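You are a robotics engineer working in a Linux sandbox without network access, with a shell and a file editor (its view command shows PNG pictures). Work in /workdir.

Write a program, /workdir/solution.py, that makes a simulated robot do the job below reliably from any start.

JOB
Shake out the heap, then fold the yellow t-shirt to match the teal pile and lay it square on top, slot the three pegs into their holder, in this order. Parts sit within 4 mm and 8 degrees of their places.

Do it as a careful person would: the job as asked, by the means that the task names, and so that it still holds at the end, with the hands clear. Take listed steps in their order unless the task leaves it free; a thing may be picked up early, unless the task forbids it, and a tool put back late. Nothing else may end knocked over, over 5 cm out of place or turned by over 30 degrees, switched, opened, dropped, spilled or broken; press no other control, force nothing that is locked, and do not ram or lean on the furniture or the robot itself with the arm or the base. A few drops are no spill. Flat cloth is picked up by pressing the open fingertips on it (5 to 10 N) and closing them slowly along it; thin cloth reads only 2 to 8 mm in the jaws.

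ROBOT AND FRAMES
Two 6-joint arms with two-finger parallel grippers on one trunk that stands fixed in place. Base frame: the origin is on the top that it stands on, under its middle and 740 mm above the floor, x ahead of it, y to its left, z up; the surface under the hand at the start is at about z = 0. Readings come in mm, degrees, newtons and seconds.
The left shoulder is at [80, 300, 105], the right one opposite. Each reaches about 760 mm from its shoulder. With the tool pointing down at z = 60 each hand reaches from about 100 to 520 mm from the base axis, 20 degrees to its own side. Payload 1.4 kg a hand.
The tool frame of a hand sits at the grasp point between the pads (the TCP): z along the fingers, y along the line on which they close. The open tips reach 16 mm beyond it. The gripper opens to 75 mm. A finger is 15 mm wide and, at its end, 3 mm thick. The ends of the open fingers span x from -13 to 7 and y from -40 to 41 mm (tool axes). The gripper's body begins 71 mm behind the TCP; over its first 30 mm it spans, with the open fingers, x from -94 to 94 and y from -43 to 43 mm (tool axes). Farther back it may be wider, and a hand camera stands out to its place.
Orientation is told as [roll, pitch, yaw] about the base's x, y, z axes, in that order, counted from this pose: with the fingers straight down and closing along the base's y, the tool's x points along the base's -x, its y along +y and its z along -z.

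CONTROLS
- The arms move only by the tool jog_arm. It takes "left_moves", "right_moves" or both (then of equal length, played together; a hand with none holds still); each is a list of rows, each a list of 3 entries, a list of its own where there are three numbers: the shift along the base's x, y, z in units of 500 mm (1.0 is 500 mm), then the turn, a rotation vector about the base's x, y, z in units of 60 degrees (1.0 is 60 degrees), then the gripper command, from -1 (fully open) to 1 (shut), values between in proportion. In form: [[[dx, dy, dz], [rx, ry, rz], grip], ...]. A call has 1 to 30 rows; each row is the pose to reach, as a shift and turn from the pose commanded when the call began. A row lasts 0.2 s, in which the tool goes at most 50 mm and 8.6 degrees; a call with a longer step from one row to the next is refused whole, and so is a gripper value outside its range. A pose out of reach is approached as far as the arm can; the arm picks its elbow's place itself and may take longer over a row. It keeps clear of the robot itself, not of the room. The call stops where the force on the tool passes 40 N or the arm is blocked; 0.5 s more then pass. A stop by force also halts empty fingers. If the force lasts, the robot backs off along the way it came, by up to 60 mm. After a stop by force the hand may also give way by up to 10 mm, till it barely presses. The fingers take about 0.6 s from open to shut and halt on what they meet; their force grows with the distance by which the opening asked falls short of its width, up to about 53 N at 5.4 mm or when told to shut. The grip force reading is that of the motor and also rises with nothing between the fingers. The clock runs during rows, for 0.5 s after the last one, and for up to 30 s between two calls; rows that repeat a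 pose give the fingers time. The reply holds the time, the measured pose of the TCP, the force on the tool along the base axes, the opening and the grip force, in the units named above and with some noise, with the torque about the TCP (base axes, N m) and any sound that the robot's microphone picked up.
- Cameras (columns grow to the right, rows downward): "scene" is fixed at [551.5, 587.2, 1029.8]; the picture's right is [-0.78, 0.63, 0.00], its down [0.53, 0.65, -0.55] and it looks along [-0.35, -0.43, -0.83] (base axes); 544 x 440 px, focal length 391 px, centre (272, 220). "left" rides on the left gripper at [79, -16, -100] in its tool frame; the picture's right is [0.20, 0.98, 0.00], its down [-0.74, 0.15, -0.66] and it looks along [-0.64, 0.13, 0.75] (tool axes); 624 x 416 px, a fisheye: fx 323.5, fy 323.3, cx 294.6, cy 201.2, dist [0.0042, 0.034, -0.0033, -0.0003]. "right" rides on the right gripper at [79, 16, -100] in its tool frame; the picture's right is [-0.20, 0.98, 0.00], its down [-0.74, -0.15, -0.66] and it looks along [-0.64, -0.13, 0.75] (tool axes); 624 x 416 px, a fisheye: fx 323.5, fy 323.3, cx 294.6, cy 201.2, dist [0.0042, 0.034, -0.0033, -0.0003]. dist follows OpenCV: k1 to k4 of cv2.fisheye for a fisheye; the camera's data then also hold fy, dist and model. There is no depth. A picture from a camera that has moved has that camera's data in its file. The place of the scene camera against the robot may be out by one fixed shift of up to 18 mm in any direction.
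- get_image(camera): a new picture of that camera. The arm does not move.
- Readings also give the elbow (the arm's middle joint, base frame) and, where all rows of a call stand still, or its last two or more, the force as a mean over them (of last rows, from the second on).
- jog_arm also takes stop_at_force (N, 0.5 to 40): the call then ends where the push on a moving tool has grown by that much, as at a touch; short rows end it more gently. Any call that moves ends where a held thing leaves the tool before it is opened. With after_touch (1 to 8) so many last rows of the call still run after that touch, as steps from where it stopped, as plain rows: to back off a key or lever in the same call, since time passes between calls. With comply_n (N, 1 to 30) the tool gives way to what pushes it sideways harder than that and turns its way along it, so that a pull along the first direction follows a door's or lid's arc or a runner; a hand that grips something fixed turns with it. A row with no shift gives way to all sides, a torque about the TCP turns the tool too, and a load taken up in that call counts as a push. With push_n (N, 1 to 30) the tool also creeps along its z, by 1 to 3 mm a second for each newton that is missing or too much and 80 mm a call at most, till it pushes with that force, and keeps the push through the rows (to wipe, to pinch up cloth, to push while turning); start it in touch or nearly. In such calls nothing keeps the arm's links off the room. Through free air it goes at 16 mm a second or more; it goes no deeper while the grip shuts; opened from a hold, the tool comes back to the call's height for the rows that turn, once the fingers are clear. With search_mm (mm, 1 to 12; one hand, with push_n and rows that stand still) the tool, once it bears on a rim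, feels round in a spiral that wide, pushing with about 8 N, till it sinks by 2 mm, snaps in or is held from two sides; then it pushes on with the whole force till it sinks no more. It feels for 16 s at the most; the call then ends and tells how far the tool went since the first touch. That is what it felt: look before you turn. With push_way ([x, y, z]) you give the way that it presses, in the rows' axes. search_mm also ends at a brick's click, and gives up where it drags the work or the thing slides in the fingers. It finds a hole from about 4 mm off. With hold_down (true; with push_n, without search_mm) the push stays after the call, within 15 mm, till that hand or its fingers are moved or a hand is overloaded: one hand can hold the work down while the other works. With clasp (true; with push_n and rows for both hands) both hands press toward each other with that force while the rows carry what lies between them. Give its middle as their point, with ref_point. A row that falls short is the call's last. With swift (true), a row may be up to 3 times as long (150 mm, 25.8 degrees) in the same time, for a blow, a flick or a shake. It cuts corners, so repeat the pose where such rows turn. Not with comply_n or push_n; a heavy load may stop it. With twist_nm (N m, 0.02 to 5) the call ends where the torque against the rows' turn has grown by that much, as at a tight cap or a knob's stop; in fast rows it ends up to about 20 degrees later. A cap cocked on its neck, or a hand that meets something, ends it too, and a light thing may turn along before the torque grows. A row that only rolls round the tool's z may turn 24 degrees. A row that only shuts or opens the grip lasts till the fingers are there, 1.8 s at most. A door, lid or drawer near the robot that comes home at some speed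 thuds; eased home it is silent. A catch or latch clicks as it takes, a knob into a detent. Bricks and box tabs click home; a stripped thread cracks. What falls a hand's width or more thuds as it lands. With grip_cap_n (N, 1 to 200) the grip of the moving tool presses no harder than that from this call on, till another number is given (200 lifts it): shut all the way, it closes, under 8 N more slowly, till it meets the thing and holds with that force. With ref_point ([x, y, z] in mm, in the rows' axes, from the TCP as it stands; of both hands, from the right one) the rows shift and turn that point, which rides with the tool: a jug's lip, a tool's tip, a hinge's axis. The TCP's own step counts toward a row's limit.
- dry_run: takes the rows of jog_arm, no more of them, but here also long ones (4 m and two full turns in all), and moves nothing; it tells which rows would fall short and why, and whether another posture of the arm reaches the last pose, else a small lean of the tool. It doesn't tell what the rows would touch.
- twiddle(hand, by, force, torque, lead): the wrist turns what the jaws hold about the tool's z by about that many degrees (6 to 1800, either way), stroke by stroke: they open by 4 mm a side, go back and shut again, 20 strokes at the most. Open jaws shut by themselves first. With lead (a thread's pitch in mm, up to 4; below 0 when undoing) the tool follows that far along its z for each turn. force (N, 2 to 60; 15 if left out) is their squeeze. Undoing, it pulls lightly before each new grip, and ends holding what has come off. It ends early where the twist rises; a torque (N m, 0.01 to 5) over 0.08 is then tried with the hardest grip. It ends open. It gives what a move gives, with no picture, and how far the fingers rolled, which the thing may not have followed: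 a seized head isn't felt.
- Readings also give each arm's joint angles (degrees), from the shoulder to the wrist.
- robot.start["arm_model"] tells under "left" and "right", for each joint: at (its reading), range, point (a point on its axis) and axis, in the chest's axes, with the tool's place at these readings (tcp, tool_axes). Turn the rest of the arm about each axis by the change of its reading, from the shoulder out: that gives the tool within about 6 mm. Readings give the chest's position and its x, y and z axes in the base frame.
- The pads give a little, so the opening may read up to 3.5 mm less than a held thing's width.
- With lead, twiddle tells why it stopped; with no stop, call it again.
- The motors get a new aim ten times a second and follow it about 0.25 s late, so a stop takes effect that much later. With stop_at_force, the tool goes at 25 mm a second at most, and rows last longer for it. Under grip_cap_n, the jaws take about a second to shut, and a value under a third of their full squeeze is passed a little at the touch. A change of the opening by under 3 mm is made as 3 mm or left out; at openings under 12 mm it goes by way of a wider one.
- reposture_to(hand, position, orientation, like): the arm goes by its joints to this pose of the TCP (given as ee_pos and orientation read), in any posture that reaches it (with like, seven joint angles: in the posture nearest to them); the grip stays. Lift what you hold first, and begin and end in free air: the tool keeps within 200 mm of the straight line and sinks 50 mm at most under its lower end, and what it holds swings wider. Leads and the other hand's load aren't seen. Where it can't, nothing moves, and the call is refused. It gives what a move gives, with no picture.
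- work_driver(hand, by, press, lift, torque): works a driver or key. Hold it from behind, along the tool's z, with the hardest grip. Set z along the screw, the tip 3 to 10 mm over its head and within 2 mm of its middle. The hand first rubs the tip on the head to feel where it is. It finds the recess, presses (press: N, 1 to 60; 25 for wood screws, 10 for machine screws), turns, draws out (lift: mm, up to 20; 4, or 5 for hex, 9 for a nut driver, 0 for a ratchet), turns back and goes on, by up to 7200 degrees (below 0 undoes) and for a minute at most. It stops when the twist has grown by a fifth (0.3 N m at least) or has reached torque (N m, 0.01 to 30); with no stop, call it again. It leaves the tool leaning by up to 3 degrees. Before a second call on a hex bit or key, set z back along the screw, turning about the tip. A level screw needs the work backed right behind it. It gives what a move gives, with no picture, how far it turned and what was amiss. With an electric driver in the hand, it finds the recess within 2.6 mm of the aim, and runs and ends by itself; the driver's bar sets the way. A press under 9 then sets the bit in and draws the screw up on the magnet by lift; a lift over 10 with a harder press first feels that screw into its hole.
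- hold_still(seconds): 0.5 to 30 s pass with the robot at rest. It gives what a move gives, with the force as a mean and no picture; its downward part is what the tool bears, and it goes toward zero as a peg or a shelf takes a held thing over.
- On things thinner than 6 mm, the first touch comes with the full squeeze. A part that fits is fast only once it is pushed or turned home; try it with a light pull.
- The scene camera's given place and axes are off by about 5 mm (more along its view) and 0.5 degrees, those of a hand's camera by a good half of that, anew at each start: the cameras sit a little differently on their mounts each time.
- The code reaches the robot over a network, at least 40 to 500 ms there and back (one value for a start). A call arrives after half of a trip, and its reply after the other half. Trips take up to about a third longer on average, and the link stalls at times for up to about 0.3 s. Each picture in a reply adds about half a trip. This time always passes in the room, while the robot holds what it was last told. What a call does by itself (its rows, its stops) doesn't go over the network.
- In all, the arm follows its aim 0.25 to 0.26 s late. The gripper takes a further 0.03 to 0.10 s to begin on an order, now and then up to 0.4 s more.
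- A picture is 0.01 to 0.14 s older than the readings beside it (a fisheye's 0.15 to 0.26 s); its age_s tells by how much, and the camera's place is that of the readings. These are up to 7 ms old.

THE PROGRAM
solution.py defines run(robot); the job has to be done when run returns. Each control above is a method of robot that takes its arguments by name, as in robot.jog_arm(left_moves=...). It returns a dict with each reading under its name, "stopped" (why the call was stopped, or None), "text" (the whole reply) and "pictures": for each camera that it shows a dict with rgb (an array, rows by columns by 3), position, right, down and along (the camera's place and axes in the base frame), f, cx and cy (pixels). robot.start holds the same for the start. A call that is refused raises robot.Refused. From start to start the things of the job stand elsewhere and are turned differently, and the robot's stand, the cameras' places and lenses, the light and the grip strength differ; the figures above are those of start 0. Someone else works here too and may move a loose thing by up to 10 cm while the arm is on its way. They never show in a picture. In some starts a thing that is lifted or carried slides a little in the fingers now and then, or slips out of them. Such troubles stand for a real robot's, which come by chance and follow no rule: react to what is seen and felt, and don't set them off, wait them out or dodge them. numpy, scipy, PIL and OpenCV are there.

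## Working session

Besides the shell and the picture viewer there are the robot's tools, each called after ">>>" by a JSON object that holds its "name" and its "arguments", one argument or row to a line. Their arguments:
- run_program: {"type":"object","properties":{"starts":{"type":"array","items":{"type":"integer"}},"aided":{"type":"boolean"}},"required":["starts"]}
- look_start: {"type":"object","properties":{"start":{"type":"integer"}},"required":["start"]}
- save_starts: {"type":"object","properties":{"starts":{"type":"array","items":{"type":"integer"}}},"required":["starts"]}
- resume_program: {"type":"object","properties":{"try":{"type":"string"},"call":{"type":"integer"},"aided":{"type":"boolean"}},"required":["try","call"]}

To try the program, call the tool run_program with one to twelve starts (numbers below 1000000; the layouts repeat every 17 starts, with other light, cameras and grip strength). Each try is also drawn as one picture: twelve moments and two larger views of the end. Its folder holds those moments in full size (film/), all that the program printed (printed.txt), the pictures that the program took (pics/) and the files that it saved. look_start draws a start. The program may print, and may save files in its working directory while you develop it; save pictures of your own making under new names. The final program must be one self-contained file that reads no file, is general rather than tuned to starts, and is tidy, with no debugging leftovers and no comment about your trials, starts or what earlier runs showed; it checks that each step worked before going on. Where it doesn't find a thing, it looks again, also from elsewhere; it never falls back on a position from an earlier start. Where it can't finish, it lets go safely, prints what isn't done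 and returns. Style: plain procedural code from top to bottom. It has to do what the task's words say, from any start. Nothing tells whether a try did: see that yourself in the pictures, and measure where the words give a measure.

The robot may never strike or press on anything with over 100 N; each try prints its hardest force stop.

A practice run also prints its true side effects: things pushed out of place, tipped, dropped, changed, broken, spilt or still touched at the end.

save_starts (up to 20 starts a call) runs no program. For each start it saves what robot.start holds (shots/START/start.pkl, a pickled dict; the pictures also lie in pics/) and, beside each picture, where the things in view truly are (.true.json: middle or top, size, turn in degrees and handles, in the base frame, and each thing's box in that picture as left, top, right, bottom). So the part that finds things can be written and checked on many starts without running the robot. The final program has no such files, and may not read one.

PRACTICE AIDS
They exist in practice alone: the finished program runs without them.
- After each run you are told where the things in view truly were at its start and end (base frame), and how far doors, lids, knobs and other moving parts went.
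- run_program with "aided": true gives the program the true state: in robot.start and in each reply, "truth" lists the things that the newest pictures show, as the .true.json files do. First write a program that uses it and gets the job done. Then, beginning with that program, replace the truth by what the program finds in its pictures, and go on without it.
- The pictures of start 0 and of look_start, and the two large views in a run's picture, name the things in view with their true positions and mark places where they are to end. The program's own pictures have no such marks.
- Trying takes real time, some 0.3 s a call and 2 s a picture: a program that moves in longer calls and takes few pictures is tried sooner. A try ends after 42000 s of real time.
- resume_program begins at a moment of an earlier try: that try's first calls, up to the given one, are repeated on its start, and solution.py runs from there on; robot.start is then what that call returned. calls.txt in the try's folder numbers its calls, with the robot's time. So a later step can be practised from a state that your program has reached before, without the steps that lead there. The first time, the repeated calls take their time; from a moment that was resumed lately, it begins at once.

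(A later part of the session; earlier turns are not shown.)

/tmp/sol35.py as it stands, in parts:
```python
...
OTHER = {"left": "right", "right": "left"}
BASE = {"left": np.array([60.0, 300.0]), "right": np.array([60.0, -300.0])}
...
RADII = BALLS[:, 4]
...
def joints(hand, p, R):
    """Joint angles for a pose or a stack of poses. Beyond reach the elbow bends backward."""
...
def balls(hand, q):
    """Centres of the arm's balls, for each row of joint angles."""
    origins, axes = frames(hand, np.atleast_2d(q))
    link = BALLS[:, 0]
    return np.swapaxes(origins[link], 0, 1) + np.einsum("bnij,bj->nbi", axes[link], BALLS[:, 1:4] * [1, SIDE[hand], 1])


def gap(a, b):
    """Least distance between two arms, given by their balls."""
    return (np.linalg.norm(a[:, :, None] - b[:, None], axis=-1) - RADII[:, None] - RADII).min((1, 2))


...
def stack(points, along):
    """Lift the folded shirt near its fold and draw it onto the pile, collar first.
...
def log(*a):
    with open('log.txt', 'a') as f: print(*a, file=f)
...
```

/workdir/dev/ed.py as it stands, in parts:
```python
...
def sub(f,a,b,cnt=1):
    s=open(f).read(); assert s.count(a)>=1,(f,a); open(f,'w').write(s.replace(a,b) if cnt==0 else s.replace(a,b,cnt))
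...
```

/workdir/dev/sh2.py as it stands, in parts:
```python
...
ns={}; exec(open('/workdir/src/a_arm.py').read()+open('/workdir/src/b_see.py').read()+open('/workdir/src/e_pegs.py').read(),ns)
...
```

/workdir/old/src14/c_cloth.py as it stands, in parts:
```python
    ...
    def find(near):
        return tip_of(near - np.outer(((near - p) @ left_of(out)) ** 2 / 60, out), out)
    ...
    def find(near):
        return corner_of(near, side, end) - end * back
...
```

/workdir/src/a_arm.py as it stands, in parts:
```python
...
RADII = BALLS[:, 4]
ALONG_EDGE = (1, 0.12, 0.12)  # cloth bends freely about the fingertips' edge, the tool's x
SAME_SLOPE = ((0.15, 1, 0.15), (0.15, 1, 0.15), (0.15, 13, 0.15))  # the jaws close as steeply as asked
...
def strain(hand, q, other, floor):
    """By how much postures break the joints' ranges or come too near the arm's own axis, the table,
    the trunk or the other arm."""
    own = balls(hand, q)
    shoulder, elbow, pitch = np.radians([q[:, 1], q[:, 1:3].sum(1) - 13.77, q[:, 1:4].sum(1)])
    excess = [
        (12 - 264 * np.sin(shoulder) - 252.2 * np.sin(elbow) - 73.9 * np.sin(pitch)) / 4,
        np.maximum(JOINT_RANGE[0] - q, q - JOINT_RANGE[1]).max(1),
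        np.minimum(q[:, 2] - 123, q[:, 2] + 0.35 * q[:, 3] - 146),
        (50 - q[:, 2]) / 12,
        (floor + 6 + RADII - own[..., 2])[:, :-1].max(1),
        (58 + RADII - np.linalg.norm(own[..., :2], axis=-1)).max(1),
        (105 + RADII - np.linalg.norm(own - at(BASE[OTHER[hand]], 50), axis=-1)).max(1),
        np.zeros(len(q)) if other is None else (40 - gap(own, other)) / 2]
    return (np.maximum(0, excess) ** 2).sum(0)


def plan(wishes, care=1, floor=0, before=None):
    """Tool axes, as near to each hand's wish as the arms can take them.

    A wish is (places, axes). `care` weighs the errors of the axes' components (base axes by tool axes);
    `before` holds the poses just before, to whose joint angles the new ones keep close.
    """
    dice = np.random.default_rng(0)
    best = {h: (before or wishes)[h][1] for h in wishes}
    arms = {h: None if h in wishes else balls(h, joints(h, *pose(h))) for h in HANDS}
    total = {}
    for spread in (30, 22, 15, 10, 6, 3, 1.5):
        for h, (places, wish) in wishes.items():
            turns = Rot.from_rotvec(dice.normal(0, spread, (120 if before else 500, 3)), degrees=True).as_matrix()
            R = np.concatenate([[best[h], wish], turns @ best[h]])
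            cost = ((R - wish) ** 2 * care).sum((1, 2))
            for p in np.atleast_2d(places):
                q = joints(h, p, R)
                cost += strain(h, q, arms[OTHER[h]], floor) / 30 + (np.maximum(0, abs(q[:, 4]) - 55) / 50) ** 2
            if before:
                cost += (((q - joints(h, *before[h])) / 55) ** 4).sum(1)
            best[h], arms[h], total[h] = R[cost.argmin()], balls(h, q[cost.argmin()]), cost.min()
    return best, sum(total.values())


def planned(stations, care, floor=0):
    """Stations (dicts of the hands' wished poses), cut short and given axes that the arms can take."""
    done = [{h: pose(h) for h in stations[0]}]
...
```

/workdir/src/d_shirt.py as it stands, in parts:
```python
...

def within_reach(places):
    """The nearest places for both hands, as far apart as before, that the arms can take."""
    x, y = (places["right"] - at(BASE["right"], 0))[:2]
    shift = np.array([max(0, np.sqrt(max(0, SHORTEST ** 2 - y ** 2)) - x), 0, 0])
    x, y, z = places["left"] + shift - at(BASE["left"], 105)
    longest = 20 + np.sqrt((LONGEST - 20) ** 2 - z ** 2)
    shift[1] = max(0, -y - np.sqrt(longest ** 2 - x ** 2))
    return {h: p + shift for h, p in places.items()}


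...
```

View /tmp/a.png

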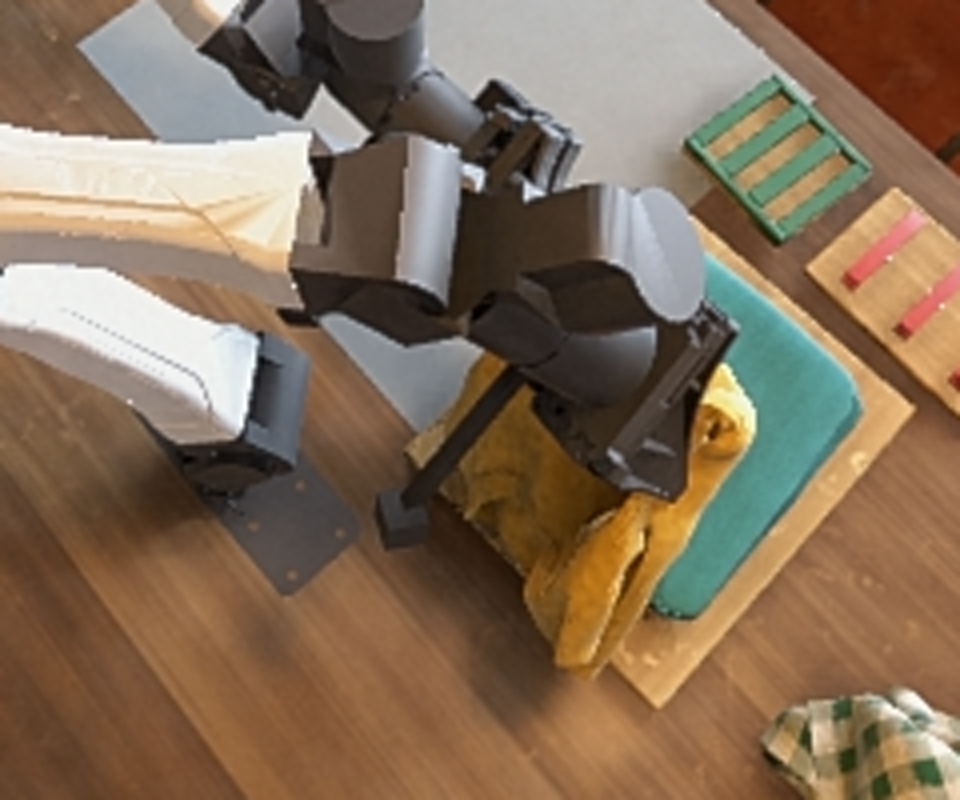

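```bash
cd /workdir; cat > /tmp/g3.py <<'E'
import sys,re,glob; sys.path.insert(0,'/workdir/dev')
from sh2 import ns,np
from scipy.spatial.transform import Rotation as Rot
out=[]
for d in sorted(glob.glob('runs/03[2345]_*')):
    T=open(d+'/log.txt').read()
    B=re.findall(r'#(\d+) \S*stack.carry t [^\n]*?wall \d+ ([^\n]*)\n    left \[(.*?)\] err \[(.*?)\] \[(.*?)\][^\n]*\n    right \[(.*?)\] err \[(.*?)\] \[(.*?)\]',T)
    B=[b for b in B if float(b[2].split()[1])<-200 and float(b[2].split()[2])>150]
    m=re.search(r'stack.carry t [^\n]*(would meet|blocked)',T)
    for b in B[:3:2]:
        P={h:(np.array(p.split(),float),Rot.from_euler('xyz',[float(v) for v in o.split(',')],degrees=True).as_matrix()@ns['TOOL_DOWN']) for h,p,o in (('left',b[2],b[4]),('right',b[5],b[7]))}
        Q={h:ns['joints'](h,*P[h]) for h in P}
        a,c=[ns['balls'](h,Q[h])[0] for h in P]
        rel=a[13]-[60,-300,105]; sw=np.radians(Q['right'][0]); o=np.array([np.cos(sw),np.sin(sw)])
        out.append((round(np.linalg.norm(rel)),d[5:],rel.round(),'out,left',round(rel[:2]@o),round(rel[:2]@ns['left_of'](o)),'sh',Q['right'][1].round(),'z',P['left'][0][2],'BLOCK' if m else ''))
for o in sorted(out,key=lambda o:o[0]): print(*o)
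E
python /tmp/g3.py
```

```text
70 035_start62 [59. 13. 35.] out,left 22 56 sh -33.0 z 207.8 BLOCK
71 033_start11 [52. 19. 45.] out,left 23 50 sh -38.0 z 214.1 BLOCK
71 033_start11 [52. 19. 45.] out,left 24 49 sh -38.0 z 214.1 BLOCK
82 035_start54 [ 55. -35.  50.] out,left 58 29 sh -24.0 z 219.4 
82 035_start59 [62.  3. 53.] out,left 41 47 sh -37.0 z 205.7 BLOCK
83 034_start25 [64. 12. 51.] out,left 34 56 sh -31.0 z 189.6 BLOCK
84 035_start59 [61.  2. 58.] out,left 41 45 sh -38.0 z 213.2 BLOCK
86 034_start18 [77. -9. 37.] out,left 48 61 sh -18.0 z 195.2 BLOCK
92 035_start62 [56. 14. 72.] out,left 33 47 sh -48.0 z 236.7 BLOCK
94 033_start4 [58. 30. 68.] out,left 20 62 sh -42.0 z 221.5 
95 034_start2 [ 63. -45.  55.] out,left 70 35 sh -19.0 z 232.1 
95 035_start47 [ 64. -27.  64.] out,left 54 43 sh -29.0 z 233.2 
97 034_start5 [73. 15. 62.] out,left 36 65 sh -28.0 z 217.6 
98 033_start3 [ 70. -37.  58.] out,left 64 48 sh -20.0 z 229.1 
98 033_start7 [ 64. -22.  71.] out,left 56 37 sh -37.0 z 236.1 
98 034_start25 [73.  8. 66.] out,left 45 58 sh -32.0 z 226.9 BLOCK
100 033_start1 [ 71. -18.  69.] out,left 56 46 sh -30.0 z 236.9 BLOCK
100 033_start2 [ 81. -23.  54.] out,left 56 63 sh -17.0 z 228.7 
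103 034_start18 [ 63. -16.  80.] out,left 55 35 sh -37.0 z 237.8 BLOCK
108 033_start8 [79. 13. 73.] out,left 48 63 sh -31.0 z 235.4 
108 034_start32 [84. -8. 68.] out,left 55 64 sh -22.0 z 222.1 
117 033_start10 [86. 30. 73.] out,left 25 87 sh -21.0 z 216.0 
117 033_start15 [93. 11. 70.] out,left 38 85 sh -13.0 z 218.4 
117 035_start61 [86. 14. 77.] out,left 42 76 sh -26.0 z 223.7 
120 035_start50 [73. 47. 82.] out,left 24 84 sh -35.0 z 242.4 
121 033_start6 [97. 12. 71.] out,left 31 93 sh -2.0 z 226.0 
134 035_start57 [ 84.  20. 102.] out,left 41 76 sh -26.0 z 237.0 
140 033_start9 [ 65.  54. 112.] out,left 17 82 sh -41.0 z 228.3 
142 035_start60 [ 79.  43. 110.] out,left 24 87 sh -31.0 z 237.5 
162 035_start51 [ 47. 114. 105.] out,left -38 117 sh -30.0 z 214.0 
171 033_start0 [ 54. 115. 115.] out,left -26 124 sh -30.0 z 225.6 
173 034_start14 [ 40. 124. 113.] out,left -30 127 sh -36.0 z 236.2 
173 035_start65 [ 35. 129. 109.] out,left -42 127 sh -36.0 z 230.4 
178 034_start29 [ 47. 133. 109.] out,left -27 139 sh -34.0 z 214.4 
203 035_start46 [ 52. 162. 111.] out,left -35 166 sh -34.0 z 215.9 
```

```bash
cd /workdir; cat src/fake.py; cat dev/ed.py; cat src/build.sh; cp -r src old/src_035
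```

```text
import pickle, json, numpy as np, sys, os, cv2, time
from scipy.spatial.transform import Rotation as Rot
sys.path.insert(0,'/workdir/dev'); import cam
class Refused(Exception): pass
def sym(pts,x0,y0): return np.array([(x0+s,y0+t) for t,s in pts]+[(x0+s,y0-t) for t,s in pts[::-1]],float)
FLAT=[(160,0),(160,262),(205,258),(242,338),(135,395),(55,428),(0,410)]
def rect(c,yaw,l,w):
    u=np.array([np.cos(np.radians(yaw)),np.sin(np.radians(yaw))]); v=np.array([-u[1],u[0]])
    return np.array([np.array(c[:2])+u*a*l/2+v*b*w/2 for a,b in((1,1),(1,-1),(-1,-1),(-1,1))])
class Fake:
    Refused=Refused
    def __init__(s,i,ns):
        s.ns=ns; s.start=pickle.load(open(f'/workdir/shots/{i}/start.pkl','rb'))
        s.T=s.start['truth']=json.load(open(f'/workdir/shots/{i}/pics/000_scene.true.json'))['things']
        s.r=dict(s.start); s.r['text']=''; s.bad=[]; s.stage='heap'; s.drag=np.zeros(2); s.hook(); s.shut=False; s.gap=[]
        t=[t for t in s.T if 'teal' in t['name']][0]; s.pile=np.array(t['centre'][:2]); s.yaw=t['yaw']-90
        s.mount={}
        for h in('left','right'):
            p,R=s.pose(h); c=s.start['pictures'][h]; s.mount[h]={k:R.T@(np.array(c[k])-(p if k=='position' else 0)) for k in('position','right','down','along')}
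        dice=np.random.default_rng(i); s.err={k:u+dice.normal(size=len(u))*sd for k,(u,sd) in ns['ERRORS'].items()}
    def pose(s,h): return np.array(s.r[h+'_ee_pos']),Rot.from_euler('xyz',s.r[h+'_orientation'],degrees=True).as_matrix()@np.diag([-1.,1,-1])
    def shirt(s):
        V=s.ns['V']; sk=s.ns['state'].get('skew',0); y=8*sk; k=s.stage
        if k=='heap': return np.array([t for t in s.T if 'yellow' in t['name']][0]['corners'])[:,:2]+s.drag,0,2
        if k=='s1': return sym([(158,0),(158,250),(200,240),(245,315)],240,y),0,2
        if k=='cross': return sym(FLAT,0,0)@np.array([[0,1],[-1,0]])+[310,24],0,2
        y=0; hx=V.get('hemx',160); P=sym(FLAT,0,0); T=lambda P: P@s.ns['turn'](s.ns['UP'],sk)[:2,:2].T+s.ns['lane'](0)
        if k=='flat':
            if not hasattr(s,'spread'): P[:,1]=np.clip(P[:,1],-205,205)
            return T(P),0,2
        sg=1 if V.get('order',['left'])[0]=='left' else -1; P[:,1]=y+sg*np.minimum(sg*(P[:,1]-y),94)
        if k=='f1': return T(P),0,3
        P[:,1]=np.clip(P[:,1],y-94,y+94)
        if k=='f2': return T(P),0,3
        if k=='half': return T(rect((80,0),0,220,178)),0,5
        return rect(s.pile,s.yaw,226,188),52,0
    def hook(s):
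        import inspect
        def wrap(name,after):
            f=s.ns[name]
            def g(*a,**k):
                r=f(*a,**k); after([x.function for x in inspect.stack(0)]); return r
            s.ns[name]=g
        def lg(names):
            if 'take' in names: return
            if 'take_heap' in names: s.drag=s.drag+s.ns['pose'](list(s.ns['state']['grip'])[-1])[0][:2]-list(s.ns['state']['grip'].values())[-1]['p']
            for n,k in dict(shake_and_lay='s1',lay_crosswise='cross',lay_in_lane='flat',fold_side='f2' if s.stage=='f1' else 'f1',fold_in_half='half',stack='on',draw_out='s1').items():
                if n in names: s.stage=k
        wrap('let_go',lg)
        s.ns['slot_pegs']=lambda:None; s.ns['neckline']=lambda *a: (3 if s.stage in('half','on') else 0 if s.stage!='s1' or s.ns['V']['A'] else 3,a[2])
    def jog_arm(s,swift=False,**kw):
        r=dict(s.r); n=0; TIP=s.ns['TIP']; tr={}
        for h in('left','right'):
            v=kw.get(h+'_moves'); p0,R0=s.pose(h); tr[h]=[(p0+R0@TIP,R0)]*30
            if not v: continue
            assert 1<=len(v)<=30 and n in(0,len(v)); n=len(v); pl,Rl=p0,R0
            for j,(d,w,g) in enumerate(v):
                p=p0+np.array(d)*500; R=Rot.from_rotvec(np.array(w)*60,degrees=True).as_matrix()@R0
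                k=3 if swift else 1
                assert np.linalg.norm(p-pl)<=50*k and np.degrees(Rot.from_matrix(R@Rl.T).magnitude())<=8.6*k,(h,p,pl,np.degrees(Rot.from_matrix(R@Rl.T).magnitude()))
                q=s.ns['joints'](h,p+R@TIP,R)
                if (q<[-148,-88,24,-88,-88,-118]).any() or (q>[173,118,175,88,88,118]).any() or min(q[2]-127,q[2]+.35*q[3]-150)>0: s.bad.append((r['time_s'],h,p.round().tolist(),q.round().tolist()))
                if h=='right' and kw.get('push_n') and g<0 and (s.stage in('half','on')) and 'push_board' in [x.function for x in __import__('inspect').stack(0)]:
                    d=(p[:2]-s.pile)[1]
                    if abs(d)<114: s.pile=s.pile+[0,d-np.sign(d)*114]
                pl,Rl=p,R; tr[h][j]=(p+R@TIP,R)
            r[h+'_ee_pos']=p.round(2).tolist(); r[h+'_orientation']=Rot.from_matrix(R@np.diag([-1.,1,-1])).as_euler('xyz',degrees=True).round(2).tolist()
            r[h+'_grip_width']=max(4.9 if s.stage=='half' else 3.9,(1-g)*37.5)
        B=[s.ns['balls'](h,np.array([s.ns['joints'](h,*a) for a in tr[h][:n]])) for h in('left','right')]; RAD=s.ns['RADII']
        g=s.ns['gap'](*B).min(); pole=min((np.linalg.norm(b[...,:2],axis=-1)-RAD).min() for b in B); low=min((b[:,:-1,2]-RAD[:-1]).min() for b in B)
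        if g<28 or pole<48 or low<2: s.gap.append((r['time_s'],round(g),round(pole),round(low)))
        shut=min(r['left_grip_width'],r['right_grip_width'])<4
        s.shut=shut
        r['time_s']=round(r['time_s']+n*.2+.7,1); s.r=r
        return r
    def get_image(s,camera):
        c={k:(np.array(v) if isinstance(v,list) else v) for k,v in s.start['pictures'][camera].items()}
        if camera!='scene':
            p,R=s.pose(camera)
            for k,v in s.mount[camera].items(): c[k]=R@v+(p if k=='position' else 0)
        n=s.ns; read=dict(c); eye=np.array(c['position'],float); eff=np.eye(6)
        if camera!='scene': eff=np.vstack([n['twists'](camera,p+R@n['TIP'],R,eye),np.kron(np.eye(2),R.T)])
        tw=s.err[camera]@eff; c=dict(c,position=eye+tw[:3],**{k:n['turn_by'](tw[3:])@c[k] for k in('right','down','along')})
        im=np.zeros_like(c['rgb']); im[:]=(150,105,70); P,z,lay=s.shirt()
        def draw(P,z,col):
            Q=np.concatenate([np.linspace(a,b,30) for a,b in zip(P,np.roll(P,-1,0))])
            cv2.fillPoly(im,[np.clip(cam.project(c,np.c_[Q,np.full(len(Q),z)]),-2e3,2e3).astype(np.int32)],col)
        if z==0:
            for k in(2,6,12,18,24)[:lay]: draw(P,k,(235,190,60))
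        for k in(8,20,30,40,50): draw(rect(s.pile,s.yaw,225,185),k,(70,160,165))
        t=[t for t in s.T if 'holder' in t['name']][0]; draw(rect(t['centre'],t['yaw'],94,100),16,(70,130,90))
        if z: draw(P,z+10,(235,190,60))
        c=dict(read,rgb=im); s.r=dict(s.r,time_s=round(s.r['time_s']+.4,1))
        return {'pictures':{camera:c},'truth':s.T}
    def report(s):
        n=s.ns; tool=n['tool']; out=[]
        uses=[((490,220,3),tool(0)),((490,-20,12),tool(0,(10,-10))),((180,-140,3),tool(0)),((550,75,3),tool(-35,(20,-15))),((165,75,20),tool(-145,(15,-15))),((320,70,3),tool(0,(0,-35))),((345,-420,66),tool(10,(25,-70)))]
        for h in('left','right'):
            for p,R in uses:
                p=np.array(p,float)
                if h=='right':
                    M=np.diag([1,-1,1]); p=M@p; R=M@R@M
                    if p[1]>400: p,R=np.array([370,-560,66.]),tool(-90)
                out.append((s.err[h]-n['state']['errors'][h])[:7]@n['twists'](h,p,R,p)[:,:3])
        print('calibration errors',' '.join(str(o.round().astype(int)) for o in out)); s.out=np.array(out)
    def hold_still(s,seconds): return s.r
if __name__=='__main__':
    import warnings; warnings.simplefilter('ignore')
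    os.makedirs('/tmp/fk',exist_ok=True); os.chdir('/tmp/fk'); os.system('rm -f *.jpg')
    for i in sys.argv[1:]:
        ns={}; exec(compile(open('/workdir/solution.py').read(),'/workdir/solution.py','exec'),ns); t=time.time()
        open('log.txt','w'); f=Fake(int(i),ns); ns.setdefault('V',{})['A']=int(i)%17 in (0,2,3,5,6,7,9,10,11,14); ns['run'](f); f.report(); print('END',i,f.r['time_s'],'cpu %.0f'%(time.time()-t),'bad',list({b[0]:b for b in f.bad}.values())[:12],'gap',f.gap,flush=True); os.system('grep -E "SETBACK|STOP" log.txt|head -3')
import re
A,B,C,D,P=['/workdir/src/%s.py'%n for n in ('a_arm','b_see','c_cloth','d_shirt','e_pegs')]
def sub(f,a,b,cnt=1):
    s=open(f).read(); assert s.count(a)>=1,(f,a); open(f,'w').write(s.replace(a,b) if cnt==0 else s.replace(a,b,cnt))
def redef(f,name,new):
    s=open(f).read(); m=re.search(r'^def %s\(.*?(?=^\n\n\S|\Z)'%name,s,re.S|re.M); assert m,name
    open(f,'w').write(s[:m.start()]+new.lstrip('\n')+s[m.end()+(2 if not new else 0):])
cd /workdir/src; cat a_arm.py b_see.py c_cloth.py d_shirt.py e_pegs.py f_job.py z_dbg.py ids.py $1 > ../solution.py
```

```bash
cd /workdir; cat > /tmp/stk_plan.py <<'E'
import sys,re,glob,numpy as np
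from scipy.spatial.transform import Rotation as Rot
def mk(repl):
    src=''.join(open('/workdir/src/%s.py'%n).read() for n in ('a_arm','b_see','c_cloth','d_shirt'))
    src='\n'.join(l for l in src.split('\n') if '#dbg' not in l)
    for a,b in repl: assert a in src,a; src=src.replace(a,b)
    ns={}; exec(src,ns); return ns
def route(ns,starts,ends,hang,ayaw,pyaw):
    g=ns; st=g['state']; H=g['HANDS']; along=g['heading'](ayaw); axis=g['heading'](pyaw); left=g['left_of'](along)
    cur={h:(g['at'](starts[h],45),g['tool'](ayaw,-g['SIDE'][h]*left*15)) for h in H}
    g['pose']=lambda h:cur[h]
    st['grip']={h:dict(inward=-g['SIDE'][h]*left,pose=cur[h]) for h in H}
    at,turn,UP,angle,follow=[g[k] for k in ('at','turn','UP','angle','follow')]
    def station(share, shift, z, roll=30, lean=75):
        places = g['within_reach']({h: at(starts[h] + (ends[h] - starts[h]) * share + shift, z + 4 * (h == "left") * share) for h in H})
        swing = turn(UP, share * (angle(axis) - angle(along)))
        leans = {"left": -left * lean, "right": st["grip"]["right"]["inward"] * 25}
        return {h: (places[h], follow(h, swing @ turn(at(left, 0), -min(roll, most)), leans[h])) for h, most in zip(H, (30, 25))}
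    high, behind = 50 + hang + 25, g['left_of'](axis) * 10 - axis * hang
    R=[]
    for sts,fl in (([station(share, -along * hang * back, z, lean=lean) for share, back, z, lean in ((0, 0.26, hang * 0.6, 45), (0, 0.43, hang + 15, 50), (0.1, 0.26, high, 55))],0),([station(0.7, -axis * 60, high), station(1, behind * 0.82, high)],0),([station(1, behind * back, 67 + (hang - 17) * z, roll) for back, z, roll in ((0.81, 0.865, 30), (0.51, 0.58, 30), (0.22, 0.23, 30), (0.05, 0.045, 18), (0, 0, 0))],25)):
        r=g['planned'](sts,g['ALONG_EDGE'],fl); cur.update(r[-1]); R+=r
    return R
def cases():
    for d in sys.argv[1:]:
        T=open(d+'/log.txt').read(); m=re.search(r"  stack (\{.*\}) span \S+ hang (\d+)",T)
        if not m: continue
        S=eval(m[1],{'array':np.array}); pre=T[:m.start()]
        ayaw=float(re.findall(r'FOLD \[.*?\] (\S+)',pre)[-1]); ax=np.array(re.findall(r'pile hand \[.*?\] \[(.*?)\]',pre)[-1].split(),float)
        yield d,({h:S[h][0] for h in S},{h:S[h][1] for h in S},float(m[2]),ayaw,np.degrees(np.arctan2(ax[1],ax[0])))
old='(105 + RADII - np.linalg.norm(own - at(BASE[OTHER[hand]], 50), axis=-1))'
VAR={'old':[], 'new':[(old,'(108 + RADII - np.linalg.norm(own - at(BASE[OTHER[hand]], 72), axis=-1))')]}
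if __name__=='__main__':
  NS={k:mk(v) for k,v in VAR.items()}
  for d,c in cases():
    for k,ns in NS.items():
        R=route(ns,*c); o=[]
        for s in R[-8:]:
            q={h:ns['joints'](h,*s[h]) for h in s}; a,b=[ns['balls'](h,q[h]) for h in s]
            e=[Rot.from_matrix(s[h][1]@ns['TOOL_DOWN']).as_euler('xyz',degrees=True).round().astype(int) for h in s]
            o.append('%d/%d %d,%d,%d'%(np.linalg.norm(a[0,13]-[60,-300,105]),ns['gap'](a,b)[0],*e[0]))
        print(d[5:],k,' | '.join(o[1:6]))
E
python /tmp/stk_plan.py runs/035_start{59,62,54,47,57} runs/034_start{25,18,2} runs/033_start11
```

```text
035_start59 old 81/40 -99,-34,6 | 80/39 -94,-33,3 | 82/39 -92,-30,0 | 89/54 -82,-30,5 | 115/86 -78,-31,7
035_start59 new 99/40 -94,-32,-2 | 100/39 -91,-29,-5 | 100/40 -85,-31,-9 | 104/48 -78,-25,-1 | 118/87 -78,-30,5
035_start62 old 84/39 -106,-35,8 | 78/39 -103,-33,7 | 81/39 -99,-34,1 | 87/53 -87,-30,8 | 116/95 -82,-30,10
035_start62 new 98/40 -104,-34,0 | 101/39 -101,-33,-4 | 102/41 -95,-32,-7 | 104/51 -82,-28,0 | 118/90 -81,-29,8
035_start54 old 79/39 -103,-36,15 | 78/39 -97,-34,10 | 76/39 -92,-30,7 | 93/64 -89,-29,11 | 126/84 -89,-31,17
035_start54 new 93/39 -93,-30,14 | 93/39 -88,-27,9 | 95/39 -90,-19,0 | 103/50 -86,-16,9 | 125/83 -89,-30,16
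035_start47 old 98/39 -98,-31,10 | 90/39 -96,-31,8 | 83/39 -95,-33,6 | 100/63 -90,-30,12 | 133/95 -89,-32,18
035_start47 new 98/39 -98,-31,10 | 98/39 -97,-31,2 | 96/39 -91,-26,2 | 105/59 -87,-25,9 | 133/94 -89,-31,17
035_start57 old 130/39 -88,-31,2 | 127/39 -85,-31,0 | 126/40 -84,-31,-4 | 133/74 -83,-30,3 | 160/84 -85,-31,9
035_start57 new 130/39 -88,-31,2 | 127/39 -85,-31,0 | 126/40 -84,-31,-4 | 133/74 -83,-30,3 | 160/84 -85,-31,9
034_start25 old 105/39 -92,-31,5 | 95/39 -94,-31,4 | 84/39 -94,-32,6 | 105/66 -86,-30,6 | 140/89 -82,-30,6
034_start25 new 105/39 -92,-31,5 | 97/39 -90,-31,5 | 100/41 -91,-30,-1 | 107/60 -83,-29,5 | 140/89 -82,-30,6
034_start18 old 93/39 -96,-32,9 | 85/39 -96,-31,7 | 102/61 -88,-30,10 | 116/78 -87,-30,12 | 137/86 -87,-31,14
034_start18 new 96/39 -95,-31,7 | 94/39 -89,-29,6 | 105/64 -86,-28,8 | 116/83 -87,-30,12 | 136/85 -87,-30,13
034_start2 old 87/39 -105,-37,18 | 84/39 -102,-35,12 | 82/39 -100,-31,9 | 101/58 -93,-30,15 | 135/96 -89,-32,17
034_start2 new 95/39 -99,-30,15 | 95/39 -93,-28,11 | 97/39 -91,-25,3 | 105/54 -88,-21,13 | 135/99 -90,-31,17
033_start11 old 80/40 -102,-36,3 | 81/40 -98,-33,0 | 82/41 -91,-34,-4 | 84/44 -80,-27,4 | 111/94 -82,-30,6
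033_start11 new 99/42 -96,-34,-5 | 101/40 -91,-34,-9 | 102/42 -84,-34,-13 | 102/45 -75,-26,-4 | 118/94 -79,-29,1
```

```bash
cd /workdir; python - <<'E'
import sys; sys.path.insert(0,'dev')
from ed import *
sub(A,'(105 + RADII - np.linalg.norm(own - at(BASE[OTHER[hand]], 50), axis=-1))','(106 + RADII - np.linalg.norm(own - at(BASE[OTHER[hand]], 72), axis=-1))')
E
cat > /tmp/half_plan.py <<'E'
import sys,re,glob,numpy as np
sys.path.insert(0,'/tmp')
from scipy.spatial.transform import Rotation as Rot
from stk_plan import mk
def case(d):
    T=open(d+'/log.txt').read(); k=T.find('  half aside')
    if k<0: return
    pre,post=T[:k],T[k:]; P={}; G={}
    for h in ('left','right'):
        m=re.findall(r'    %s \[(.*?)\] err \[.*?\] \[(.*?)\]'%h,pre)[-1]
        P[h]=(np.array(m[0].split(),float),Rot.from_euler('xyz',[float(v) for v in m[1].split(',')],degrees=True).as_matrix()@np.diag([-1.,1,-1]))
        G[h]=np.array(re.search(r'fold %s start \[.*?\] goal \[(.*?)\]'%h,post)[1].split(),float)
    yaw=float(re.findall(r'  hem \[.*?\] \S+ (\S+)',pre)[-1])
    return P,G,yaw
def run(g,P,G,yaw):
    cur=dict(P); g['pose']=lambda h:cur[h]; along=g['heading'](yaw); left=g['left_of'](along); H=g['HANDS']
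    g['state']['grip']={h:dict(inward=-g['heading'](35)@np.array([g['SIDE'][h]*left,along]),pose=P[h]) for h in H}
    R=[]
    g['carry']=lambda sts,**k:R.extend(g['planned'](sts,g['ALONG_EDGE'],0)); g['let_go']=lambda *a:None
    g['fold'](G,along,0.38,20,28)
    out=[]
    for a,b in zip([P]+R,R):
        gs=[g['gap'](*[g['balls'](h,g['joints'](h,*g['between'](a[h],b[h],t))) for h in H])[0] for t in (.25,.5,.75,1)]
        out.append('%d/%d'%(min(gs[:3]),gs[3]))
    return out,R
if __name__=='__main__':
  ns=mk([])
  for d in sys.argv[1:]:
    c=case(d)
    if c:
        o,R=run(ns,*c); print(d[5:],' '.join(o),[[Rot.from_matrix(s[h][1]@ns['TOOL_DOWN']).as_euler('xyz',degrees=True).round().astype(int).tolist() for h in s] for s in R[-2:]])
E
python /tmp/half_plan.py runs/035_start*
```

```text
035_start46 41/39 39/39 38/39 41/51 59/88 96/99 99/99 79/71 47/40 32/39 22/38 [[[2, -14, -139], [-27, -38, 168]], [[7, -3, -128], [0, -40, 146]]]
035_start47 42/40 40/40 39/39 40/45 54/82 90/90 90/90 83/78 49/40 30/39 33/39 [[[13, -17, -144], [-7, -44, 140]], [[12, -2, -142], [4, -37, 141]]]
035_start50 41/40 39/39 39/40 40/41 50/79 86/90 90/90 83/77 47/39 30/39 37/38 [[[12, -15, -143], [3, -36, 131]], [[10, -6, -149], [5, -35, 137]]]
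035_start51 40/39 38/39 39/40 43/57 66/97 103/103 103/96 72/66 44/39 8/38 22/38 [[[3, -14, -134], [13, -39, 135]], [[-2, -13, -139], [48, -21, 102]]]
035_start54 41/40 33/39 39/40 41/47 55/81 82/82 82/82 59/47 39/40 38/39 39/38 [[[18, -23, -155], [10, -33, 135]], [[15, -25, -157], [21, -37, 126]]]
035_start57 38/39 39/39 39/40 42/50 58/86 93/94 94/94 88/83 49/39 26/39 35/38 [[[10, -19, -142], [4, -46, 127]], [[11, -3, -144], [8, -39, 134]]]
035_start59 27/39 39/39 39/41 49/78 84/85 85/85 67/58 41/39 38/39 31/38 [[[10, -17, -146], [-1, -32, 138]], [[5, -20, -148], [42, -24, 96]]]
035_start60 41/39 38/39 39/40 43/54 62/90 96/96 96/96 84/79 48/39 30/39 39/39 [[[13, -16, -147], [12, -40, 125]], [[13, -3, -151], [12, -36, 131]]]
035_start61 35/39 39/40 43/55 63/90 97/98 98/98 91/85 50/39 33/39 38/39 [[[11, -17, -143], [-9, -28, 144]], [[10, -4, -152], [-7, -21, 151]]]
035_start62 41/40 40/40 45/62 71/101 110/115 115/115 92/79 49/40 33/39 40/39 [[[11, -16, -147], [9, -34, 132]], [[8, -9, -151], [15, -34, 135]]]
035_start65 33/39 39/39 39/39 37/39 43/62 69/74 74/74 65/57 40/39 37/38 28/38 [[[6, -21, -134], [-6, -44, 146]], [[1, -23, -139], [45, -23, 95]]]
```

```bash
cd /workdir; python - <<'E'
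import sys; sys.path.insert(0,'dev')
from ed import *
sub(A,'''    A wish is (places, axes). `care` weighs the errors of the axes' components (base axes by tool axes);
    `before` holds the poses just before, to whose joint angles the new ones keep close.
''','''    A wish is (places, axes). `care` weighs the errors of the axes' components (base axes by tool axes);
    `before` holds the poses just before, from which the arms are to get there by a short way and clear of each other.
''')
sub(A,'''    total = {}
    for spread in''','''    total, halfway = {}, dict(arms)
    for spread in''')
sub(A,'''            if before:
                cost += (((q - joints(h, *before[h])) / 55) ** 4).sum(1)
''','''            if before:
                change = q - joints(h, *before[h])
                passing = balls(h, q - change / 2)
                cost += ((change / 55) ** 4).sum(1)
                if halfway[OTHER[h]] is not None:
                    cost += np.maximum(0, 36 - gap(passing, halfway[OTHER[h]])) ** 2 / 120
                halfway[h] = passing[cost.argmin()][None]
''')
E
python /tmp/half_plan.py runs/035_start*; sed -i "s/^VAR=.*/VAR={'new':[]}/" /tmp/stk_plan.py; python /tmp/stk_plan.py runs/035_start{59,62,54,47,57,46} runs/034_start{25,18,2} runs/033_start11
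```

```text
035_start46 41/39 39/39 38/39 41/51 59/88 96/99 99/99 79/71 47/40 37/39 37/38 [[[0, -24, -138], [-27, -38, 169]], [[6, -9, -128], [-23, -47, 167]]]
035_start47 42/40 40/40 39/39 40/45 54/82 90/90 90/90 83/78 49/40 36/45 34/38 [[[13, -20, -152], [-14, -43, 151]], [[10, -12, -141], [11, -41, 132]]]
035_start50 41/40 39/39 39/40 40/41 50/79 86/90 90/90 83/77 47/39 34/39 39/39 [[[12, -13, -152], [9, -35, 126]], [[11, -3, -149], [3, -32, 138]]]
035_start51 40/39 38/39 39/40 43/57 66/97 103/103 103/96 72/66 44/39 28/40 34/39 [[[6, -9, -154], [-12, -49, 157]], [[4, -10, -143], [12, -39, 146]]]
035_start54 41/40 36/46 41/39 40/45 53/78 82/82 82/82 60/48 38/39 38/39 40/39 [[[17, -24, -153], [12, -34, 132]], [[16, -22, -161], [16, -39, 137]]]
035_start57 38/39 39/39 39/40 42/50 58/86 93/94 94/94 88/83 49/39 37/39 33/39 [[[11, -26, -152], [-13, -42, 157]], [[10, -8, -143], [10, -45, 130]]]
035_start59 35/43 40/40 39/41 49/78 84/85 85/85 67/57 40/40 37/39 31/38 [[[9, -18, -146], [0, -33, 138]], [[5, -21, -148], [45, -26, 97]]]
035_start60 41/39 38/39 39/40 43/54 62/90 96/96 96/96 84/79 48/39 35/43 39/38 [[[13, -15, -149], [12, -45, 128]], [[12, -4, -150], [12, -37, 133]]]
035_start61 35/39 39/40 43/55 63/90 97/98 98/98 91/85 50/39 37/44 38/39 [[[11, -17, -140], [-12, -33, 147]], [[10, -5, -151], [-8, -22, 147]]]
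035_start62 41/40 40/40 45/62 71/101 110/115 115/115 92/79 49/40 36/45 41/39 [[[11, -15, -147], [10, -36, 133]], [[8, -11, -150], [15, -35, 135]]]
035_start65 36/39 38/39 39/39 37/40 45/67 73/74 74/74 62/54 41/40 37/39 31/39 [[[6, -20, -135], [-2, -43, 142]], [[-1, -23, -135], [52, -30, 94]]]
035_start59 new 98/40 -95,-34,-2 | 99/41 -92,-31,-5 | 99/42 -88,-28,-8 | 103/52 -79,-27,-1 | 116/86 -78,-30,6
035_start62 new 94/39 -100,-35,3 | 96/39 -97,-34,-2 | 98/39 -91,-35,-6 | 99/41 -79,-27,3 | 116/91 -79,-29,8
035_start54 new 91/39 -94,-31,11 | 91/39 -90,-27,8 | 92/39 -86,-22,5 | 100/54 -85,-18,11 | 125/83 -89,-31,16
035_start47 new 94/40 -102,-32,10 | 93/39 -94,-31,7 | 93/39 -90,-28,3 | 103/59 -87,-25,10 | 134/94 -89,-31,17
035_start57 new 130/39 -88,-31,2 | 127/39 -85,-31,0 | 126/40 -84,-31,-4 | 133/74 -83,-30,3 | 160/84 -85,-31,9
035_start46 new 205/89 -77,-30,4 | 195/83 -76,-30,4 | 185/81 -75,-30,3 | 187/97 -74,-30,4 | 203/98 -73,-30,3
034_start25 new 105/39 -92,-31,5 | 95/39 -92,-31,5 | 98/40 -91,-31,-1 | 105/60 -84,-30,6 | 140/89 -82,-30,6
034_start18 new 94/39 -96,-32,8 | 92/39 -90,-31,6 | 103/65 -87,-29,9 | 116/83 -87,-30,12 | 138/86 -87,-31,13
034_start2 new 94/39 -100,-31,15 | 93/39 -94,-29,10 | 92/39 -88,-26,11 | 104/63 -89,-22,14 | 135/99 -89,-31,17
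033_start11 new 97/39 -95,-35,-4 | 99/40 -92,-33,-8 | 100/41 -85,-33,-12 | 100/44 -75,-26,-3 | 115/89 -76,-29,2
```

```bash
cd /workdir; for d in runs/035_start*; do echo "== $d: $(grep -E "neckline|  line|WAY|SHAKEN|REDO|lay_crosswise t|lay_in_lane t" $d/log.txt | sed -E 's/  line .* length ([0-9]+).*/L\1/; s/  neckline ([0-9.-]+) full (.).*/n\1\2/; s/  WAY .*//; s/  SHAKEN (.*)/[\1]/; s/.*lay_crosswise.*/X/; s/.*lay_in_lane.*/LANE/' | uniq | tr '\n' ' ' | sed 's/  */ /g')"; done; python dev/seq.py /tmp/b.png runs/035_start{59,60,61,62,65}; sed -i 's/k=\[i for i,e in enumerate(L) if e\[0\].endswith(.undo.)\]\[0\]/k=([i for i,e in enumerate(L) if e[0].endswith("undo")]+[0])[0]*(not os.environ.get("ALL"))/' dev/seq.py; ALL=1 python dev/seq.py /tmp/c.png runs/035_start{58,46}
```

```text
== runs/035_start46: L129 [ends 482] L312 n2.43F L445 n0.35T REDO L154 L234 [ends 487] L254 L260 L250 
== runs/035_start47: L196 [ends 491] L290 n3.93F L450 n0.31T REDO L183 [ends 433] L423 [ends 492] L433 [hem 347] L371 n0.36F LANE L425 n0.57T [cuffs 423] L401 n0.58F X L276 LANE L376 [cuffs 428] L422 n0.39T LANE L455 n0.29T 
== runs/035_start50: L151 [ends 492] L283 n1.27F L434 n0.3T REDO L149 [ends 375] L187 [ends 487] L403 [hem 289] L269 [ends 486] L365 [hem 375] L334 [hem 284] L384 [ends 495] L347 [hem 395] L349 [hem 333] L365 n0.4F LANE L401 [cuffs 424] L374 n0.45F X L260 LANE L436 n1.13T X L297 
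== runs/035_start51: L167 [ends 487] L325 n0.4F L250 L446 n0.33T REDO L176 [ends 387] L255 [ends 484] L188 [hem 274] L273 [ends 486] L427 [hem 392] L354 [hem 362] L323 [ends 479] L361 [hem 314] L305 n0.59F LANE L405 n0.5T [cuffs 374] L358 [ends 482] L416 [hem 388] L349 [hem 358] L355 n1.01F LANE 
== runs/035_start54: L201 [ends 489] L301 n0.41F L264 L449 n0.38T [cuffs 482] L385 n0.42F L281 L397 [cuffs 402] L398 n0.5F L271 L429 n0.35T REDO L147 [ends 485] L244 [hem 325] L289 [ends 482] L292 [hem 361] L325 [ends 481] L439 [hem 339] L348 n0.36F LANE 
== runs/035_start57: L164 [ends 492] L295 n0.38F L283 L441 n0.35T REDO L132 [ends 475] L401 [hem 252] L254 [ends 471] L245 [hem 324] L361 n0.4F LANE L398 [cuffs 404] L393 n0.69F X L284 LANE L411 n0.56T [cuffs 454] L378 n0.38F X L294 LANE L424 n2.17T X 
== runs/035_start58: L168 L320 [ends 467] L250 [hem 376] L384 [hem 351] L349 [ends 490] L445 [hem 378] L379 [hem 265] L314 [ends 489] L393 [hem 393] L361 REDO L195 [ends 321] L316 n0.43F LANE L298 L287 [ends 483] L396 [hem 323] L322 n0.33F LANE L438 n1.0T [cuffs 429] L392 n0.44F X L285 LANE L434 n1.8T X L308 LANE L441 n1.51T X 
== runs/035_start59: L162 [ends 484] L286 n0.64F L291 L450 n1.67T L303 L429 n0.45T REDO L163 [ends 474] L271 L269 [ends 491] L421 [hem 387] L390 [hem 357] L367 n0.42F LANE L405 n0.5T [cuffs 342] L382 n0.35F X L271 LANE L408 n0.4T [cuffs 394] L400 n0.59F X 
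== runs/035_start60: L189 [ends 415] L284 [ends 487] L329 n0.37F L281 L445 n0.34T REDO L170 [ends 433] L272 [ends 491] L418 [hem 427] L397 [hem 377] L347 [hem 424] L306 [hem 270] L292 [ends 489] L382 [hem 322] L286 [ends 492] L285 [hem 371] L368 [hem 376] L346 [hem 399] L284 [hem 277] 
== runs/035_start61: L141 [ends 487] L331 n0.41F L303 L448 n0.4T REDO L203 [ends 476] L328 [hem 464] L348 [hem 471] L268 [hem 443] L300 [hem 465] L269 [hem 322] L260 [ends 490] L346 [hem 339] L354 n0.22F LANE L389 [cuffs 333] L330 n1.2F LANE L388 [cuffs 487] L324 n0.38F X L264 LANE 
== runs/035_start62: L133 [ends 488] L291 n0.39F L291 L436 n0.38T REDO L153 [ends 385] L304 [ends 492] L377 [hem 318] L342 n0.77F LANE L415 [cuffs 485] L287 [hem 280] L299 [ends 490] L337 n0.38F X L272 LANE L432 n1.13T X L288 [ends 487] L274 [hem 331] L319 [ends 491] L234 
== runs/035_start65: L169 [ends 492] L302 n0.35F L291 L443 n0.28T REDO L169 [ends 481] L245 [hem 258] L279 [ends 464] L313 [hem 346] L352 [ends 485] L442 [hem 229] L316 [ends 494] L346 n0.37F X L291 LANE L447 n0.34T 
```

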